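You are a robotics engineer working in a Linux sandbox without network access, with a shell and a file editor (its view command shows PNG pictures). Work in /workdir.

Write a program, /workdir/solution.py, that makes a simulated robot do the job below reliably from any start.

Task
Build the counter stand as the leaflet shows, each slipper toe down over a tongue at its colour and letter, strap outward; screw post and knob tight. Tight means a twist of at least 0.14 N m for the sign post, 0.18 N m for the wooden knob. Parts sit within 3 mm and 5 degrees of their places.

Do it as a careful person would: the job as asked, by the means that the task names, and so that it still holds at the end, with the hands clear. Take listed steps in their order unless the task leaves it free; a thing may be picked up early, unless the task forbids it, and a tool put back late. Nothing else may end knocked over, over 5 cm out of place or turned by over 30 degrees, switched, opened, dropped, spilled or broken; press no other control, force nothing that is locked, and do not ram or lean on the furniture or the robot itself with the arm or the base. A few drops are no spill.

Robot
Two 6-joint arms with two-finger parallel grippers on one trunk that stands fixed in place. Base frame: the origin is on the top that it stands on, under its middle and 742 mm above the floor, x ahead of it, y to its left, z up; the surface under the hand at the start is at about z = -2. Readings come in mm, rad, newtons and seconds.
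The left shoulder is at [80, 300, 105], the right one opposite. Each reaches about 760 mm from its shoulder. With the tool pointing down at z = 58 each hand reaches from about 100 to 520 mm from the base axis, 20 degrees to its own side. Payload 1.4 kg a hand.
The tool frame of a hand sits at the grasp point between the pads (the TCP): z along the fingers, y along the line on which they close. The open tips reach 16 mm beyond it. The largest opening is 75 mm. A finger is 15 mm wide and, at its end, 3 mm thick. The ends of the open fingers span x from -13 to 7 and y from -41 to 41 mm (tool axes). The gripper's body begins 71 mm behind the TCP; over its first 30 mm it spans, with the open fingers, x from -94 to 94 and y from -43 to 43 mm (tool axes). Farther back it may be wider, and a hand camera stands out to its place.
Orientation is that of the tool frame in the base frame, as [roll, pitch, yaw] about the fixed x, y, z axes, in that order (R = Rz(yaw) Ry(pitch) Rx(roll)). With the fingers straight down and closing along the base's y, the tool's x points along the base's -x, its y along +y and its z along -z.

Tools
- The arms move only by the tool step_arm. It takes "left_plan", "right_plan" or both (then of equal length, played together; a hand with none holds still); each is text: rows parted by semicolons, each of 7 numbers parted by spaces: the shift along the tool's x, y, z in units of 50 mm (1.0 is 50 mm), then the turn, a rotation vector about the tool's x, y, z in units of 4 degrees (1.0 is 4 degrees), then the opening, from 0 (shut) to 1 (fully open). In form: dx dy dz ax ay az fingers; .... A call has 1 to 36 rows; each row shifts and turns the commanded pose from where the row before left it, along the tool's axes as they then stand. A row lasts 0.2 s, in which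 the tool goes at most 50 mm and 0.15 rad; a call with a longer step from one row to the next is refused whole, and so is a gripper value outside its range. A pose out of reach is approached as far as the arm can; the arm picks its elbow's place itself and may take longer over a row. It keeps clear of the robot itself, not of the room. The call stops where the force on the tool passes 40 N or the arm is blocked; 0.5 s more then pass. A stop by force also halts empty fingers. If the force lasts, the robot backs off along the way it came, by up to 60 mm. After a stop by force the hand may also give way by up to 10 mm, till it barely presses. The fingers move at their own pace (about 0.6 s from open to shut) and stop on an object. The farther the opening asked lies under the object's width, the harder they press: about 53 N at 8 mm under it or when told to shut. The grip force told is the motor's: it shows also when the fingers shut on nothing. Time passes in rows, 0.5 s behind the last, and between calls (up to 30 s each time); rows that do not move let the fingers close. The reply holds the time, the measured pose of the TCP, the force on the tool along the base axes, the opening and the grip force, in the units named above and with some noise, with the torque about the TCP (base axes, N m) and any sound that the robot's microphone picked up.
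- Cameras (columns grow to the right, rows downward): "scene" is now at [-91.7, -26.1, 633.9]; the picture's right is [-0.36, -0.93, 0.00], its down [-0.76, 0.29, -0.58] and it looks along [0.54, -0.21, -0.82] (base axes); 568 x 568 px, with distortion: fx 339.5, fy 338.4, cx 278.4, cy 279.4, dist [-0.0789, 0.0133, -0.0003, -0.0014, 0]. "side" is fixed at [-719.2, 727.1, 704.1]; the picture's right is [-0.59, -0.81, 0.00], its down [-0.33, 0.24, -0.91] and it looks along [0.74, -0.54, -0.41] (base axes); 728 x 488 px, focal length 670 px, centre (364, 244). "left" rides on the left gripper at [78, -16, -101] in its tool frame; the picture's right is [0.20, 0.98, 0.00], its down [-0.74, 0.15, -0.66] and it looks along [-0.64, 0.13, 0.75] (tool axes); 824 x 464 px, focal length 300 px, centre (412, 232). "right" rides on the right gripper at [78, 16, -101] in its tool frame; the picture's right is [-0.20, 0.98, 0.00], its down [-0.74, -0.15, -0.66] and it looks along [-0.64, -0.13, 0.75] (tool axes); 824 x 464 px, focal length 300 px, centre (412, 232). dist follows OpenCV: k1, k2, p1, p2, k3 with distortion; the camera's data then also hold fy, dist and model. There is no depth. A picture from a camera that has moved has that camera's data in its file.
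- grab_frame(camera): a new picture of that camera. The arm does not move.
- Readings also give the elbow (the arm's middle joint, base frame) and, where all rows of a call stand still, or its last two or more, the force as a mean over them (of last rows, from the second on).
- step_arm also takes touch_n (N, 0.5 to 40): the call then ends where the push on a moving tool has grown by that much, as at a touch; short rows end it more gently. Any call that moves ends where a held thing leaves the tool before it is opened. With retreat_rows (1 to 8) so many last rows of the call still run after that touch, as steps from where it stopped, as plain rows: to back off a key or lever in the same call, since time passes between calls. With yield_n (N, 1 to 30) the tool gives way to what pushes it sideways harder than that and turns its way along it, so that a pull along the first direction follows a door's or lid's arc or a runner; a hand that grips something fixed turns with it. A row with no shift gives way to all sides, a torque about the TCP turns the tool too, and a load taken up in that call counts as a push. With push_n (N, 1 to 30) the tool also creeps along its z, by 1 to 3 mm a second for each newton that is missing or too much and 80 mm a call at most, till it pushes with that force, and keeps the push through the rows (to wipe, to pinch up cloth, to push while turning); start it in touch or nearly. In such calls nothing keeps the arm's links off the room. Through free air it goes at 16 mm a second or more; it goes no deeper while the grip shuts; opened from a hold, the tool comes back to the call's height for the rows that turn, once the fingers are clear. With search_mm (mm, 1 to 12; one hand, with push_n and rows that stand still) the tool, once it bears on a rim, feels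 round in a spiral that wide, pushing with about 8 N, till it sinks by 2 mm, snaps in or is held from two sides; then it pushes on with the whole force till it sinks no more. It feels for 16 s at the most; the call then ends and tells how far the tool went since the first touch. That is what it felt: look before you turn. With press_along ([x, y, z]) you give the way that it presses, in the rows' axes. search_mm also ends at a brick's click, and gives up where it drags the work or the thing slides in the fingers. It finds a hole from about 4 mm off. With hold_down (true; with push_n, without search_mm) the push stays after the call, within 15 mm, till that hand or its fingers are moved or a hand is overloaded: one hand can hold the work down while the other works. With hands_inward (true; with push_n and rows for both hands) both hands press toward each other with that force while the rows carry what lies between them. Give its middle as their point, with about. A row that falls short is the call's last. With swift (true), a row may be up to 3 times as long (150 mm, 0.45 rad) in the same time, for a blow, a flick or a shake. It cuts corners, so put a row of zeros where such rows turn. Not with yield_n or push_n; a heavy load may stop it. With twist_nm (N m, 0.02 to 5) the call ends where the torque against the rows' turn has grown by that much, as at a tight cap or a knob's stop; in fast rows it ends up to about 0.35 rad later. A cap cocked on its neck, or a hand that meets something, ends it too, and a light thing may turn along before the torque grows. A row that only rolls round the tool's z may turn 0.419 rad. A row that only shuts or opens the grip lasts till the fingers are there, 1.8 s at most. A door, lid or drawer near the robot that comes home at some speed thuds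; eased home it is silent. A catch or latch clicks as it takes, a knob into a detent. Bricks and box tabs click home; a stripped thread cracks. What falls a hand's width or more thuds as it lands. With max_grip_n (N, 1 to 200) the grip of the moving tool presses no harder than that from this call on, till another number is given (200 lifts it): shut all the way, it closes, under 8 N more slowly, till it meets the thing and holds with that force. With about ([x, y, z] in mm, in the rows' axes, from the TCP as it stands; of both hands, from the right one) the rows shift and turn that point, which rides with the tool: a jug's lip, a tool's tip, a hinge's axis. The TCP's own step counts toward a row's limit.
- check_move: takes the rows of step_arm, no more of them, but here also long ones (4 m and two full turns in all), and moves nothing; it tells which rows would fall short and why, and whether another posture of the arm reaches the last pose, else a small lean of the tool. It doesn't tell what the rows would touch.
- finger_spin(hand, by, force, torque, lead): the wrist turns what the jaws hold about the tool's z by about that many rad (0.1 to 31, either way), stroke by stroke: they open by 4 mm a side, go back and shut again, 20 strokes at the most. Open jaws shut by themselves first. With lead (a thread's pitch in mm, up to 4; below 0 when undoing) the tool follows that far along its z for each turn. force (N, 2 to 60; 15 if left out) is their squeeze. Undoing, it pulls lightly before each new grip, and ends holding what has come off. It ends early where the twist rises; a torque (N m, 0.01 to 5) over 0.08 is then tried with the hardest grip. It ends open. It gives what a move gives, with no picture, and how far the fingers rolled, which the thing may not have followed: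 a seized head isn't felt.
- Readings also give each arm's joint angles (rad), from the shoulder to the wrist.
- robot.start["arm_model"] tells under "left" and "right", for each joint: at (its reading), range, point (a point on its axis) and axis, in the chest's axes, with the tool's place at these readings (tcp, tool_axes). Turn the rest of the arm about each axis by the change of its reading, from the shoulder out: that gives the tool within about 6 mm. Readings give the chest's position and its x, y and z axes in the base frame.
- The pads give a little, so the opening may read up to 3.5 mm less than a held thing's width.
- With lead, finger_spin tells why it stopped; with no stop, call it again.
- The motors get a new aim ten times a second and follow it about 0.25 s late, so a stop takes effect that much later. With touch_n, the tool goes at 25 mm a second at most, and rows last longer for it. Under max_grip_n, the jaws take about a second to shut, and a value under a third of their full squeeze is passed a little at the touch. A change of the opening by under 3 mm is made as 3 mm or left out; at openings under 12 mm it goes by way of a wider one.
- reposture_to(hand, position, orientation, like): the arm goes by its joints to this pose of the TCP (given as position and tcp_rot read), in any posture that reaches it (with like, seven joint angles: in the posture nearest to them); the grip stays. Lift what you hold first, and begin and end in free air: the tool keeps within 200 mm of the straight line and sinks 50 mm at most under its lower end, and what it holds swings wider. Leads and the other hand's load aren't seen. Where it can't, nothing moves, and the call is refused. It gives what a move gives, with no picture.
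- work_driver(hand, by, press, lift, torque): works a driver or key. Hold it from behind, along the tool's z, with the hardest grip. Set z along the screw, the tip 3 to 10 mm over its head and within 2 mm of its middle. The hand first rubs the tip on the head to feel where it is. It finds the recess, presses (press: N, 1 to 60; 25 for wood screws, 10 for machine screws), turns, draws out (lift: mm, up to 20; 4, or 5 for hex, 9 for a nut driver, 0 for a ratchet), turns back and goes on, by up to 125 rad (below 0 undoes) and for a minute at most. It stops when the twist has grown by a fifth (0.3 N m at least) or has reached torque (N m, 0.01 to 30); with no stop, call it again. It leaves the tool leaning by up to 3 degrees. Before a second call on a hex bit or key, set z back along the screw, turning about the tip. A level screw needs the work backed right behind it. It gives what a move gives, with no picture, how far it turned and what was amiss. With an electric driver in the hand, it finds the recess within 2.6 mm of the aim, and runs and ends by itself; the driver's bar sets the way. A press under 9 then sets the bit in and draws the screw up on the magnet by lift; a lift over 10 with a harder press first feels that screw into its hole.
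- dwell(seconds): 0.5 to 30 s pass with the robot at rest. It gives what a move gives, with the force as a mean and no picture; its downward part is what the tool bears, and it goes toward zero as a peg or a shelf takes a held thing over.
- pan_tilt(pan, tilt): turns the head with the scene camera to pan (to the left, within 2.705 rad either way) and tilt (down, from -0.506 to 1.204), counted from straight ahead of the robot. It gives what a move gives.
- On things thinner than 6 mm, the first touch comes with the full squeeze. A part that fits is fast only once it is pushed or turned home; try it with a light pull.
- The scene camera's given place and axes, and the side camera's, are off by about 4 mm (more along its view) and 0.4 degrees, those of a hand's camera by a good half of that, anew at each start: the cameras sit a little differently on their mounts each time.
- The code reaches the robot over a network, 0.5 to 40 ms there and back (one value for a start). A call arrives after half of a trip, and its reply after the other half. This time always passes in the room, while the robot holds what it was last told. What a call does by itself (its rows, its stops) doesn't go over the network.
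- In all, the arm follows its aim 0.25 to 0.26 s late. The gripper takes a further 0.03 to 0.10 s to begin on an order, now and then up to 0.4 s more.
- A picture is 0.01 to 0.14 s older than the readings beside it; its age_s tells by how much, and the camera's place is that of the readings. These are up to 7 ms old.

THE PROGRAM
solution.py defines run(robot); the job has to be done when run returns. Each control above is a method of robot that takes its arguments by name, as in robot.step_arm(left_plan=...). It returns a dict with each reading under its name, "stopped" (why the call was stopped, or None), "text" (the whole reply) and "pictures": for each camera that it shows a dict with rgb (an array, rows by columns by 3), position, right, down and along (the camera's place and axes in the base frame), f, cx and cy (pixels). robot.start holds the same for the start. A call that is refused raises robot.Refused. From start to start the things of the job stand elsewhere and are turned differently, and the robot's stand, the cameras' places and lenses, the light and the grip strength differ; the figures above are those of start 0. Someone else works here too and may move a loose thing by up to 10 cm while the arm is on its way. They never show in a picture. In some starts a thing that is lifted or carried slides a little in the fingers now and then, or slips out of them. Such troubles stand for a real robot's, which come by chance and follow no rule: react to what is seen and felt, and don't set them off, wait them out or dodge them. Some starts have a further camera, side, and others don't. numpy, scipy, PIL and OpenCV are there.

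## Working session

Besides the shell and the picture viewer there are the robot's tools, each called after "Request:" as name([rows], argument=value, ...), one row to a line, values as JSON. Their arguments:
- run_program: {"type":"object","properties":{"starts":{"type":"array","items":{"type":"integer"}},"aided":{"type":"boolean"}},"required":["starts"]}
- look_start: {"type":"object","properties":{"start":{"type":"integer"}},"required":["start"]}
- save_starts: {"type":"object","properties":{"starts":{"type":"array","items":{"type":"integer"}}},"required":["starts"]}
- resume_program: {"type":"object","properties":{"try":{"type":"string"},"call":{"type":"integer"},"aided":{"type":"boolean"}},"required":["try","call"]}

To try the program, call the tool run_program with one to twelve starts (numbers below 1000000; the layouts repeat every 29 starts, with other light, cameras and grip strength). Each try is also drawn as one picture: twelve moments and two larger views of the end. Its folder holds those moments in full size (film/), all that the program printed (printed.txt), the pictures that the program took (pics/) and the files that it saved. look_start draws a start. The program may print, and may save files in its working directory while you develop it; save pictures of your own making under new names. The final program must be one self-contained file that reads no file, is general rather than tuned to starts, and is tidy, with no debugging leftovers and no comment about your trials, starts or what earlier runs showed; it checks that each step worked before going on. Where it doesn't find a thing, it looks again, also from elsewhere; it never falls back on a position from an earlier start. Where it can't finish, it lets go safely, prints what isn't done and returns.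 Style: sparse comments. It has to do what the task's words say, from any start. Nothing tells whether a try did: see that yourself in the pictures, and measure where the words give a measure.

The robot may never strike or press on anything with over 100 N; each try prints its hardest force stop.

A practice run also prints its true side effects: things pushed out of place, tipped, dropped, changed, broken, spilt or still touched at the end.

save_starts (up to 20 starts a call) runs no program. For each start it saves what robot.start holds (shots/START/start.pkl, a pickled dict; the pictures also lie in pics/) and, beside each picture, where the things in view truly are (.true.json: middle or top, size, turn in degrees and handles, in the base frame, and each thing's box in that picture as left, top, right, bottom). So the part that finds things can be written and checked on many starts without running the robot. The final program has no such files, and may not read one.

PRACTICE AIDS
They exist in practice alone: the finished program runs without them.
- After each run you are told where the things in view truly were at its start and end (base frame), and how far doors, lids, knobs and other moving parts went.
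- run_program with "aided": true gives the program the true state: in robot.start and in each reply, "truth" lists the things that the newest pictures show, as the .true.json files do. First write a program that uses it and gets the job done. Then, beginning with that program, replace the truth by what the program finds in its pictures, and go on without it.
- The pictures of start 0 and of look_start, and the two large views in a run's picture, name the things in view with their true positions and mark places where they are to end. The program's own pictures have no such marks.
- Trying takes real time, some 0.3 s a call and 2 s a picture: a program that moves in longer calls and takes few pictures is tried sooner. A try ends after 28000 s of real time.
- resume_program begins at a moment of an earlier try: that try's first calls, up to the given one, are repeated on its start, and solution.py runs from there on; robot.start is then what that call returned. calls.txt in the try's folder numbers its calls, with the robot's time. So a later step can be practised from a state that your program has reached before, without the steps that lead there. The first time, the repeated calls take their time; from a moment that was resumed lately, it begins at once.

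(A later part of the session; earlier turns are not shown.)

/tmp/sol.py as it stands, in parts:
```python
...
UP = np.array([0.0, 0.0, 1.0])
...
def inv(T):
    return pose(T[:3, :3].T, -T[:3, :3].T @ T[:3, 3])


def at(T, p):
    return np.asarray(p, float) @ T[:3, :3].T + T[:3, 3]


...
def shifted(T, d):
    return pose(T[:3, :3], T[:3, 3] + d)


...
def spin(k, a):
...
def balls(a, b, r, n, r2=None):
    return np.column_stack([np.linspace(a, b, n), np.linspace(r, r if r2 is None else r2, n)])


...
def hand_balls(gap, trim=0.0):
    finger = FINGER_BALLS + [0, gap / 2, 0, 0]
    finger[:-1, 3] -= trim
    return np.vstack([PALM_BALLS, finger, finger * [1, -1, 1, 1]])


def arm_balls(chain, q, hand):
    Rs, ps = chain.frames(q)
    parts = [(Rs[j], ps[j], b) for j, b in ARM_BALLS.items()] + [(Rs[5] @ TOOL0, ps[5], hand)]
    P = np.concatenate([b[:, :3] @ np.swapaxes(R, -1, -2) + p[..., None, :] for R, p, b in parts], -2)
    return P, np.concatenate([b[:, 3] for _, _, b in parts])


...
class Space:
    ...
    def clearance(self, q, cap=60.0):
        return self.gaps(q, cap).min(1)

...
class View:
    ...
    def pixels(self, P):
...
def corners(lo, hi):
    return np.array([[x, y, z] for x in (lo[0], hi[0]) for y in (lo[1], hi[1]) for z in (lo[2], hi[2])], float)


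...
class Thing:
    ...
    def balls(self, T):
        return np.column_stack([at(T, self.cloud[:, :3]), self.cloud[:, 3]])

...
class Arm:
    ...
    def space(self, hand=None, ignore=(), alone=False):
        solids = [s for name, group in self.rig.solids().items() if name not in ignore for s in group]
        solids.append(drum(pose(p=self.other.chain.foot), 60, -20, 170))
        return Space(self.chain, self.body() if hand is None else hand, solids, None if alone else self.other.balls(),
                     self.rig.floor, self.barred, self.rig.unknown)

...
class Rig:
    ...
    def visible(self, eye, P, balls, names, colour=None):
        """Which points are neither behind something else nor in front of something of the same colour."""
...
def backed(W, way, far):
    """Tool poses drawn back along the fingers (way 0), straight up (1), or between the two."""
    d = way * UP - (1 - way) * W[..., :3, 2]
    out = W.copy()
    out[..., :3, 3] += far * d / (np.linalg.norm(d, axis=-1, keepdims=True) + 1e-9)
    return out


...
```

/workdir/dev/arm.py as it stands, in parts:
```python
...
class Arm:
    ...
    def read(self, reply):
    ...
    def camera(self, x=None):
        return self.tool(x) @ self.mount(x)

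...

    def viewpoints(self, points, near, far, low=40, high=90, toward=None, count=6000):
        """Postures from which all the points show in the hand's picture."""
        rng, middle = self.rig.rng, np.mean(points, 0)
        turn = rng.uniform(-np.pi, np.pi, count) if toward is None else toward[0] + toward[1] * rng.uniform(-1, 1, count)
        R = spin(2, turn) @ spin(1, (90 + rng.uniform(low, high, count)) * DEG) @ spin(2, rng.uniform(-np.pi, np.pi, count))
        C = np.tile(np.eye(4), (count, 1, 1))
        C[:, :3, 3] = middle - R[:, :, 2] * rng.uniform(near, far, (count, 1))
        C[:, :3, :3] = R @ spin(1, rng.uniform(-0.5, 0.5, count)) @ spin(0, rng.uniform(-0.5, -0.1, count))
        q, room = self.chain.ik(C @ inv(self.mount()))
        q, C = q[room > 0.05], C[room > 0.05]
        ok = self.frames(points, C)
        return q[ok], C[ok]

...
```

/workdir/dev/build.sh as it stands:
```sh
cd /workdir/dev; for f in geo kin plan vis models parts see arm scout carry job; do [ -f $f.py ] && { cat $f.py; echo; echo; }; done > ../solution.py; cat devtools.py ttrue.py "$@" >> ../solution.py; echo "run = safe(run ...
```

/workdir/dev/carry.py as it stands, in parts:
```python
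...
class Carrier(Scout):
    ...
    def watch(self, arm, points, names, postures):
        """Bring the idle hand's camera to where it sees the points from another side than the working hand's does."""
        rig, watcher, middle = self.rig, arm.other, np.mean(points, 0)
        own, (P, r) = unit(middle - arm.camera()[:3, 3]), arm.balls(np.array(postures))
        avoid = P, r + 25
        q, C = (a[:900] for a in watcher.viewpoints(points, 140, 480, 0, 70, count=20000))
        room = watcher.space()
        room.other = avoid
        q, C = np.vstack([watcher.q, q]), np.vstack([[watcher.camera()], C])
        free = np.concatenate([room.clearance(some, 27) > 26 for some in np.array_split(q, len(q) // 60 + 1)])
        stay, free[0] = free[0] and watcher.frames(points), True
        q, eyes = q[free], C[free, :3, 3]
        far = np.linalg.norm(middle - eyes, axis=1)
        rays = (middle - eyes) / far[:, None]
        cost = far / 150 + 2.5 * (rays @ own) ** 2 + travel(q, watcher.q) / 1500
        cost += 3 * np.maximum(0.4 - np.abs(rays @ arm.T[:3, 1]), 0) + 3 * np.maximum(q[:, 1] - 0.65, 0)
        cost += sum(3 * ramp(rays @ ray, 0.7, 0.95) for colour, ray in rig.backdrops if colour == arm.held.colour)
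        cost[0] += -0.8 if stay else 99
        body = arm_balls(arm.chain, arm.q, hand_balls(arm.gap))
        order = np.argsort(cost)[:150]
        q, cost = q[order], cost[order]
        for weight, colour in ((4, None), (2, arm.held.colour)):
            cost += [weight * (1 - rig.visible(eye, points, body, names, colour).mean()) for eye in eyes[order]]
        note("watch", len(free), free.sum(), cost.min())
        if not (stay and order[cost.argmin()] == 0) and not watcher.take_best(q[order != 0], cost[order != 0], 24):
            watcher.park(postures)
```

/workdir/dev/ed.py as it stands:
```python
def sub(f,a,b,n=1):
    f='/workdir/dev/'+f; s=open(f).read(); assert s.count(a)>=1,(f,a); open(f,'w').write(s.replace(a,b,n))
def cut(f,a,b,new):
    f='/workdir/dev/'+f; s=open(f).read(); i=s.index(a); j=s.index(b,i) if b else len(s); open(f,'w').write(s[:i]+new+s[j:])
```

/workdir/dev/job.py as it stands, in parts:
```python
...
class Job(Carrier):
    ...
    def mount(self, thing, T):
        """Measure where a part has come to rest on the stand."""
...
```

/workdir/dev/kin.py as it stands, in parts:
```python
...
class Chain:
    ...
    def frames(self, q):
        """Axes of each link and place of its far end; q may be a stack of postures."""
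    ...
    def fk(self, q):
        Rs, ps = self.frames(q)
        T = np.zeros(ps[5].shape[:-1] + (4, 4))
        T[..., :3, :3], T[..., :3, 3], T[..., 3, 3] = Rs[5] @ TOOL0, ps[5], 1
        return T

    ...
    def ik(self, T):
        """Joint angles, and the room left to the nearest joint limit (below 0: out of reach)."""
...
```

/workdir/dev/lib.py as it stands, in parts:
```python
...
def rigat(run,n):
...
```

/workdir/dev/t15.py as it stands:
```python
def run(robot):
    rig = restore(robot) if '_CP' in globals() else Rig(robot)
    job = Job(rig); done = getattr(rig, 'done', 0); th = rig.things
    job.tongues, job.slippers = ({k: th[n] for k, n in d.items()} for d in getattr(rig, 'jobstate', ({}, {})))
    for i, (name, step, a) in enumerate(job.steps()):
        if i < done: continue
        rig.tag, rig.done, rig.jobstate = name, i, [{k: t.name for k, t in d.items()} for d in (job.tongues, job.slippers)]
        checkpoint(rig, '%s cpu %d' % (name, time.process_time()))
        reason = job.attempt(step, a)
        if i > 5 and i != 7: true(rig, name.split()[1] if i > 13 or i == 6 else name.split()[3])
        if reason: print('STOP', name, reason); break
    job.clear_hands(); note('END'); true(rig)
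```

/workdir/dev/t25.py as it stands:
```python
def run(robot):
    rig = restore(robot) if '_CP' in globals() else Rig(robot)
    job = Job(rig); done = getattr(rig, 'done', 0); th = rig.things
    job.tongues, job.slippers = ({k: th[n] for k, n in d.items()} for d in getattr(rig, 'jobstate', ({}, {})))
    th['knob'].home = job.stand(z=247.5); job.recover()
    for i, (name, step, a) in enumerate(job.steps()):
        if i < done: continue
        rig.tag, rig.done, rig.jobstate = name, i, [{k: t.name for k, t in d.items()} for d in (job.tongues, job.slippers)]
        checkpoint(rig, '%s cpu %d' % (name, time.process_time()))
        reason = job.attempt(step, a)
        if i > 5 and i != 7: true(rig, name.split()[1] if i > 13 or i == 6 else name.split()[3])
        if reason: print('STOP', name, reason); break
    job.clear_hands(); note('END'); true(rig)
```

```bash
cd /workdir/dev; cat kin.py | sed -n 1,70p; cat > q10.py <<'EOF'
from lib import *
def note(*a): pass
def probe(self, arm, points, names, postures):
    rig, watcher = self.rig, arm.other
    P, r = arm.balls(np.array(postures))
    t=time.process_time()
    q=rig.rng.uniform(watcher.chain.lo+.05,watcher.chain.hi-.05,(60000,6)); C=watcher.chain.fk(q)@watcher.mount()
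    for label,pts in (('all',points),('mid',points.mean(0)[None])):
        ok=watcher.frames(pts,C); print(label,ok.sum(),time.process_time()-t)
        Q,CC=q[ok],C[ok]
        same=watcher.chain.ik(watcher.chain.fk(Q))[1]>.04
        room=watcher.space(); room.other=P,r+25
        c=np.concatenate([room.clearance(s,27) for s in np.array_split(Q,len(Q)//60+1)])
        g=(c>26)&same
        print(same.sum(),(c>26).sum(),g.sum())
        d=CC[g,:3,3]-np.mean(points,0); body=arm_balls(arm.chain,arm.q,hand_balls(arm.gap))
        for i in np.argsort(np.linalg.norm(d,axis=1))[:12]:
            print(Q[g][i],d[i],watcher.blank.pixels(at(inv(CC[g][i]),points.mean(0))),rig.visible(CC[g][i,:3,3],points,body,[arm.held.name],None).mean())
for run,n in (('064_start259',679),):
    rig,job=rigat(run,n); arm=[a for a in rig.arms if a.held][0]; s=arm.held
    lo,hi=np.array([-25,20,10]),np.array([25,125,25]); third=(hi[2]-lo[2])/3*UP
    pts=np.vstack([corners(lo,hi),corners(lo+third,hi-third)])
    low=shifted(arm.T,-110*UP); q=arm.chain.ik(np.array([arm.T,low,backed(low,0,50)]))[0]
    probe(job,arm,at(s.place,pts),[],q)
EOF
python3 q10.py
```

```text
# Kinematics. Joints are counted alike for both arms: yaw, shoulder, elbow, wrist pitch, wrist yaw, roll.

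TOOL0 = np.array([[0, 0, 1], [0, 1, 0], [-1, 0, 0.0]])
LINKS = np.array([[20, 0, 105], [0, 0, 264], [245, 0, 60], [74, 0, 0], [0, 0, 0], [166.3, 0, -44]], float)
AXIS = (2, 1, 1, 1, 2, 0)
ZERO = np.array([0, 0, np.pi / 2, 0, 0, 0])


def spin(k, a):
    R = np.zeros(a.shape + (3, 3))
    i, j = (k + 1) % 3, (k + 2) % 3
    R[..., k, k] = 1
    R[..., i, i] = R[..., j, j] = np.cos(a)
    R[..., j, i] = np.sin(a)
    R[..., i, j] = -R[..., j, i]
    return R


class Chain:
    def __init__(self, name):
        self.side = 1 if name == "right" else -1
        self.foot = np.array([60.0, -300.0 * self.side, 0.0])
        self.stance = pose(p=self.foot)
        self.lo = np.array([-2.58, -1.535, 0.3, -1.535, -1.535, -2.059])
        self.hi = np.array([2.58, 2.059, 3.0, 1.535, 1.535, 2.059])

    def frames(self, q):
        """Axes of each link and place of its far end; q may be a stack of postures."""
        q = np.asarray(q, float) - ZERO
        R, p, Rs, ps = self.stance[:3, :3], self.stance[:3, 3], [], []
        for j in range(6):
            R = R @ spin(AXIS[j], q[..., j])
            p = p + R @ LINKS[j]
            Rs.append(R)
            ps.append(p)
        return Rs, ps

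    def fk(self, q):
        Rs, ps = self.frames(q)
        T = np.zeros(ps[5].shape[:-1] + (4, 4))
        T[..., :3, :3], T[..., :3, 3], T[..., 3, 3] = Rs[5] @ TOOL0, ps[5], 1
        return T

    def jac(self, q):
        Rs, ps = self.frames(q)
        roots = [self.foot] + ps[:5]
        return np.array([np.r_[cross(Rs[j][:, AXIS[j]], ps[5] - roots[j]), Rs[j][:, AXIS[j]]] for j in range(6)]).T

    def ik(self, T):
        """Joint angles, and the room left to the nearest joint limit (below 0: out of reach)."""
        T = inv(self.stance) @ T
        R = T[..., :3, :3] @ TOOL0.T
        w = T[..., :3, 3] - R @ LINKS[5]
        yaw, r = np.arctan2(w[..., 1], w[..., 0]), np.hypot(w[..., 0], w[..., 1])
        R = spin(2, -yaw) @ R
        swing = np.arcsin(np.clip(R[..., 1, 0], -1, 1))
        pitch = np.arctan2(-R[..., 2, 0], R[..., 0, 0])
        roll = np.arctan2(-R[..., 1, 2], R[..., 1, 1])
        x, z = r - 20 - 74 * np.cos(pitch), w[..., 2] - 105 + 74 * np.sin(pitch)
        d, a, b = np.hypot(x, z), 264.0, np.hypot(245, 60)
        c = (d * d - a * a - b * b) / (2 * a * b)
        bend = np.arccos(np.clip(c, -1, 1))
        q2 = np.arctan2(x, z) - np.arctan2(b * np.sin(bend), a + b * np.cos(bend))
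        q3 = bend + np.arctan2(60, 245)
        q = np.stack([yaw, q2, q3, wrap(pitch + np.pi / 2 - q2 - q3), swing, roll], -1)
        room = np.minimum(self.room(q), (r - 60) / 200)
        return q, np.where(np.abs(c) > 1, np.minimum(room, 1 - np.abs(c)), room)

    def room(self, q):
        return np.minimum(q - self.lo, self.hi - q).min(-1)
all 174 0.12402389299999994
103 13 6
[ 0.62 -0.55  2.18  1.06 -0.37  1.37] [-71.41 242.11  63.07] [117.39 314.92] 0.8125
[ 0.7   0.12  1.99  1.13 -0.9   1.8 ] [ 41.26 275.35 -55.73] [ 81.01 282.89] 0.125
[ 0.21 -0.41  1.47  1.28 -0.27  1.89] [ 45.54 219.96 286.48] [122.06 267.34] 0.625
[ 0.43 -0.35  1.48  1.19 -0.9  -1.63] [ 29.64  18.12 382.6 ] [684.6  335.35] 0.625
[ 1.07 -0.25  1.37  1.37 -1.4  -1.55] [-25.65 150.8  424.6 ] [717.38 376.6 ] 0.875
[ 1.84  0.3   1.76  1.42 -0.51 -1.88] [-129.88  461.06   69.82] [685.42 316.96] 0.8125
mid 1076 0.1625754880000001
672 62 22
[ 0.62 -0.55  2.18  1.06 -0.37  1.37] [-71.41 242.11  63.07] [117.39 314.92] 0.8125
[-2.5  -0.9   2.65  1.04  1.43 -1.74] [-267.55  -69.14  -32.14] [664.12 377.35] 0.75
[ 0.7   0.12  1.99  1.13 -0.9   1.8 ] [ 41.26 275.35 -55.73] [ 81.01 282.89] 0.125
[ 0.72 -0.57  2.35  0.46 -1.32  1.94] [ 95.53 252.34  95.42] [113.7  366.11] 0.5
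[ 0.77 -0.07  1.78  1.41 -0.34  1.21] [-77.93 266.13  84.26] [ 56.58 182.98] 0.8125
[ 1.24 -0.49  2.42  0.73 -1.38 -1.9 ] [-21.13 217.57 218.98] [680.84 356.61] 0.8125
[ 1.52 -0.73  2.2   1.35 -0.88 -1.83] [-32.01 198.17 241.39] [650.04 319.16] 0.875
[ 1.34 -0.7   2.14  1.19 -0.7   1.64] [-174.01  255.08   77.27] [ 38.24 298.17] 0.75
[ 0.71 -0.73  1.85  1.39 -0.18  1.43] [-153.56  219.99  176.32] [167.15 260.48] 0.75
[ 1.02 -0.67  2.23  0.74 -1.12  1.88] [-14.27 302.05 113.52] [ 78.32 351.88] 0.6875
[ 1.33  0.07  2.25  1.23 -0.9  -1.73] [ 31.14 315.19  79.64] [644.02 294.67] 0.5625
[ 0.57  0.39  1.61  1.33 -0.61 -1.94] [258.87 188.82 100.92] [669.63 329.58] 0.5
```

```bash
cd /workdir/dev; cat ../runs/064_*/log.txt ../runs/059_*/log.txt | grep " watch " | awk '{n++; b=($4<2)?"a 1":($4<8)?"b <8":($4<16)?"c <16":($4<40)?"d <40":"e more"; c[b]++; s[b]+=$5} END{for(k in c) print k, c[k], s[k]/c[k]}' | sort; cat > e.py <<'EOF'
from ed import *
sub('arm.py', 'toward=None, count=6000):', 'toward=None, count=6000, aside=0.5):')
sub('arm.py', 'spin(1, rng.uniform(-0.5, 0.5, count))', 'spin(1, rng.uniform(-aside, aside, count))')
cut('carry.py', '        avoid = P, r + 25', '        stay, free[0]', '''        room = watcher.space()
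        room.other = P, r + 25
        # Close to its own foot an arm can see things only at the side of its picture.
        for count, aside, most in ((20000, 0.5, 900), (250000, 0.9, 2500)):
            q, C = (a[:most] for a in watcher.viewpoints(points, 140, 480, 0, 70, count=count, aside=aside))
            q, C = np.vstack([watcher.q, q]), np.vstack([[watcher.camera()], C])
            free = np.concatenate([room.clearance(some, 27) > 26 for some in np.array_split(q, len(q) // 60 + 1)])
            if free.sum() > 15:
                break
''')
EOF
python3 e.py; python3 mkcp.py 064_start259 679; sed 's/if i < done: continue/if i < done or i > 13: continue/' t15.py > t25.py; sh build.sh cp.py t25.py; grep " watch " ../runs/064_start283/log.txt | tail -6
```

```text
a 1 17 102.389
b <8 8 2.93125
c <16 7 2.70429
d <40 25 2.6344
e more 282 2.72085
 981.7 watch 901 288 4.81
1025.1 watch 580 36 3.04
1201.8 watch 564 28 5.09
1504.7 watch 41 1 104.22
1567.3 watch 536 220 3.12
1767.7 watch 545 237 3.98
```

Request:
resume_program(try="064_start259", call=679)

```text
start 259: the program ran to its end; ended at 1277 s after 36 calls; force stops 0; side effects: none; picture: runs/066_start259/film.png
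truly, at the start (base frame, mm): stand base middle [287.0, 230.0, 14.0], turned 4.0 degrees; small orange right-foot slipper middle [333.0, -131.0, 18.0], turned -1.0 degrees; small orange left-foot slipper middle [412.0, 599.0, 18.0], turned -179.0 degrees; small purple right-foot slipper middle [123.0, 579.0, 18.0], turned 63.0 degrees; small purple left-foot slipper middle [484.0, -36.0, 18.0], turned -41.0 degrees; small teal right-foot slipper middle [163.0, -101.0, 18.0], turned -76.0 degrees; small teal left-foot slipper middle [314.0, 580.0, 18.0], turned -177.0 degrees; wooden tongue middle [163.0, 431.0, 60.0], turned -87.0 degrees; wooden tongue middle [197.0, 432.0, 60.0], turned -87.0 degrees; wooden tongue middle [237.0, 435.0, 60.0], turned -87.0 degrees; wooden tongue middle [283.0, 437.0, 60.0], turned -87.0 degrees; wooden tongue middle [323.0, 439.0, 60.0], turned -87.0 degrees; wooden tongue middle [357.0, 441.0, 60.0], turned -87.0 degrees; stand sign middle [562.0, 280.0, 19.0], turned 152.0 degrees; sign post middle [479.0, 183.0, 134.0], turned -87.0 degrees; wooden knob middle [92.0, 31.0, 8.0], turned -179.0 degrees
truly, at the end (base frame, mm): stand base middle [287.0, 230.0, 14.0], turned 4.0 degrees; small orange right-foot slipper middle [247.0, 143.0, 101.0], turned 154.0 degrees; small orange left-foot slipper middle [340.0, 150.0, 101.0], turned -146.0 degrees; small purple right-foot slipper middle [382.0, 239.0, 100.0], turned -85.0 degrees; small purple left-foot slipper middle [330.0, 315.0, 101.0], turned -26.0 degrees; small teal right-foot slipper middle [232.0, 307.0, 101.0], turned 34.0 degrees; small teal left-foot slipper middle [193.0, 224.0, 101.0], turned 95.0 degrees; wooden tongue middle [203.0, 224.0, 61.0], turned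 -86.0 degrees; wooden tongue middle [240.0, 300.0, 61.0], turned -146.0 degrees; wooden tongue middle [372.0, 236.0, 61.0], turned -86.0 degrees; wooden tongue middle [335.0, 160.0, 61.0], turned -146.0 degrees; wooden tongue middle [251.0, 153.0, 61.0], turned 154.0 degrees; wooden tongue middle [324.0, 306.0, 61.0], turned -26.0 degrees; stand sign middle [562.0, 280.0, 19.0], turned 152.0 degrees; sign post middle [479.0, 183.0, 134.0], turned -87.0 degrees; wooden knob middle [92.0, 31.0, 8.0], turned -179.0 degrees
```

```bash
cd /workdir/dev; grep -E "watch|thread|MOUNTED|TROUBLE|SLID|sight" ../runs/066_start259/log.txt | cut -c1-170 | head -50
```

```text
1226.6 watch 999 16 2.35
1230.8   sight tongue 1 right False 0 0.00 6 [0.00 0.00 0.00 0.00 0.00 0.00 0.00] 2.70
1230.8   sight tongue 1 left True 14 0.97 13 [0.0 -0.3 0.0 -1.8 -0.2 0.0 -0.0] 2.68
1230.8   sight teal slipper 2 right True 70 0.86 24 [-1.9 0.2 0.2 0.2 -0.6 1.3 0.0] 0.43
1230.8   sight teal slipper 2 left True 153 0.76 19 [8.3 0.7 -1.3 -0.2 1.9 -3.8 0.4] 25.61
1233.1   sight tongue 1 right False 0 0.00 6 [0.00 0.00 0.00 0.00 0.00 0.00 0.00] 25.61
1233.1   sight tongue 1 left True 24 0.95 6 [0.08 -0.18 0.04 -0.40 -0.03 0.06 -0.01] 1.51
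1233.1   sight teal slipper 2 right True 71 0.77 11 [-4.6 0.3 -0.0 0.1 -1.2 3.7 0.3] 9.13
1233.1   sight teal slipper 2 left True 163 0.75 13 [1.2 0.6 -0.0 0.0 1.6 -0.3 0.5] 10.44
1239.1 threading [-0.5 -2.8 1.0] [2.3 5.3 1.1]
1239.1   sight tongue 1 right False 0 0.00 6 [0.00 0.00 0.00 0.00 0.00 0.00 0.00] 10.44
1239.1   sight tongue 1 left True 14 0.96 6 [0.12 -0.14 0.00 0.27 0.11 0.27 -0.34] 6.79
1239.1   sight teal slipper 2 right True 58 0.78 11 [-4.3 1.0 0.4 0.7 -0.9 3.2 0.3] 7.05
1239.1   sight teal slipper 2 left True 142 0.78 13 [2.4 0.9 0.2 0.5 1.6 -1.2 0.5] 15.48
1239.1 threaded [1.2 -1.9 1.6]
1248.4   sight teal slipper 2 left True 124 0.91 59 [7.3 1.8 1.3 -1.3 -0.8 4.7 0.1] 3.44
1248.4   sight teal slipper 2 right True 59 0.79 8 [-0.45 0.36 -0.71 -0.02 0.32 0.02 -0.07] 1.10
1248.4 MOUNTED teal slipper 2 [6.9 1.9 1.0 -1.2 -0.6 4.6]
1251.0   sight teal slipper 2 left True 125 0.91 59 [-0.20 0.18 -0.05 0.31 0.32 -0.40 0.02] 0.08
1251.0   sight teal slipper 2 right True 70 0.88 8 [-0.5 0.3 -0.7 -0.8 -1.1 0.9 0.1] 5.34
1251.0 MOUNTED teal slipper 2 [-0.20 0.19 -0.22 -0.34 -0.36 0.26]
1258.9   sight teal slipper 2 left True 108 0.82 26 [-0.0 -0.5 1.9 1.6 1.9 0.6 0.1] 3.21
1258.9   sight teal slipper 2 right True 49 0.74 9 [-0.3 0.5 1.4 0.6 0.7 0.0 0.1] 5.74
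1265.5   sight teal slipper 2 left True 117 0.94 58 [0.8 1.6 2.0 0.3 -1.3 -0.2 0.1] 2.19
1265.5   sight teal slipper 2 right True 67 0.82 8 [-0.70 0.46 -0.80 -0.75 -1.01 0.90 0.08] 5.72
1265.5 MOUNTED teal slipper 2 [0.5 1.7 1.6 -0.4 -1.9 0.6]
```

```bash
cd /workdir/dev; mkdir -p bak066; cp geo.py kin.py plan.py vis.py models.py parts.py see.py arm.py scout.py carry.py job.py bak066/; python3 final.py; head -24 ../solution.py; grep -nE "note\(|truth|open\(|pickle|DEV|record|truek|lie\(|print\(" ../solution.py; python3 - <<'EOF'
import ast,builtins
src=open('/workdir/solution.py').read(); g={}; exec(compile(src,'s','exec'),g)
import symtable
def walk(t):
    for s in t.get_symbols():
        if s.is_global() and s.is_referenced() and s.get_name() not in g and not hasattr(builtins,s.get_name()): print('undefined',t.get_name(),s.get_name())
    for c in t.get_children(): walk(c)
walk(symtable.symtable(src,'s','exec'))
EOF
grep -n "#" ../solution.py | cut -c1-170
```

```text
unused local squash {'G', 'share'}
unused local gripped {'G'}
unused local through {'aim'}
unused attrs set()
unused consts {'COLOR_RGB2HSV', 'MORPH_TOPHAT', 'INTER_NEAREST', 'BORDER_REPLICATE', 'INTER_LINEAR', 'TCP'}
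2992 lines; longest 130 ; over 130: 0
"""Builds the counter stand: six tongues, three pairs of slippers, post, sign and knob. Lengths are in mm."""
import re
from contextlib import suppress
from itertools import product

import cv2
import numpy as np
from scipy import ndimage
from scipy.spatial import ConvexHull
from scipy.spatial.transform import Rotation as Rot

UP = np.array([0.0, 0.0, 1.0])
DEG = np.pi / 180


def unit(v):
    v = np.asarray(v, float)
    return v / np.linalg.norm(v)


def cross(a, b):
    return np.array([a[1] * b[2] - a[2] * b[1], a[2] * b[0] - a[0] * b[2], a[0] * b[1] - a[1] * b[0]])


2659:            print("The slipper at %s %s still leans." % PLACES[k])
2971:                print("Setback:", reason)
2989:            print("Not done:", name)
2991:    print("Stopped: " + reason if reason else "The stand is built.")
undefined top x
undefined top y
undefined top z
undefined top s
undefined top c
undefined top k
101:# Kinematics. Joints are counted alike for both arms: yaw, shoulder, elbow, wrist pitch, wrist yaw, roll.
173:# Collision model and path search. The arm is a set of balls; things are boxes and upright drums.
271:        d[:, :2] = np.minimum(d[:, :2] * [3, 2], cap)  # The shoulder hardly strays, and so needs less margin.
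287:        # From a tight spot the way has to widen, save at the shoulder, which can't get away.
340:# Pictures and model fitting.
505:# Shapes of the parts (mm). An outline function takes the eye's place in the part's frame and gives groups of
506:# (colour, points, direction along the edge, direction out of the colour).
530:# The stand's frame lies in the middle of the base's top, x toward the first place.
556:# Finger edges of the right hand, y from the pad outward; the left hand is its mirror image.
633:# The loose parts: looks, bulk, and the ways in which a hand can take them.
635:MAKESHIFT = 20.0  # cost of a grasp that only serves to move a thing to a better spot
872:# Searching a picture for the base, the leaflet or a part.
995:# The arms: self-calibration on the base's labels, motion with the joints' friction allowed for, and looking.
1319:            # The twist is felt about the first row's axis, so that row carries no lead for friction.
1573:# Finding the things: roughly with the head's camera, then closely with a hand's.
1885:# Taking a part, passing it from hand to hand where the grip does not suit its place, and watching it.
2165:        # A rod that has slid along itself shows it only at its ends.
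2378:        # Close to its own foot an arm can see things only at the side of its picture.
2402:# The leaflet's steps.
2687:                # The foot of a long part is least sure along the way that it can swing between the pads.
2897:        # Firmer than the knob, which would else turn the post on, and the sign with it.
```

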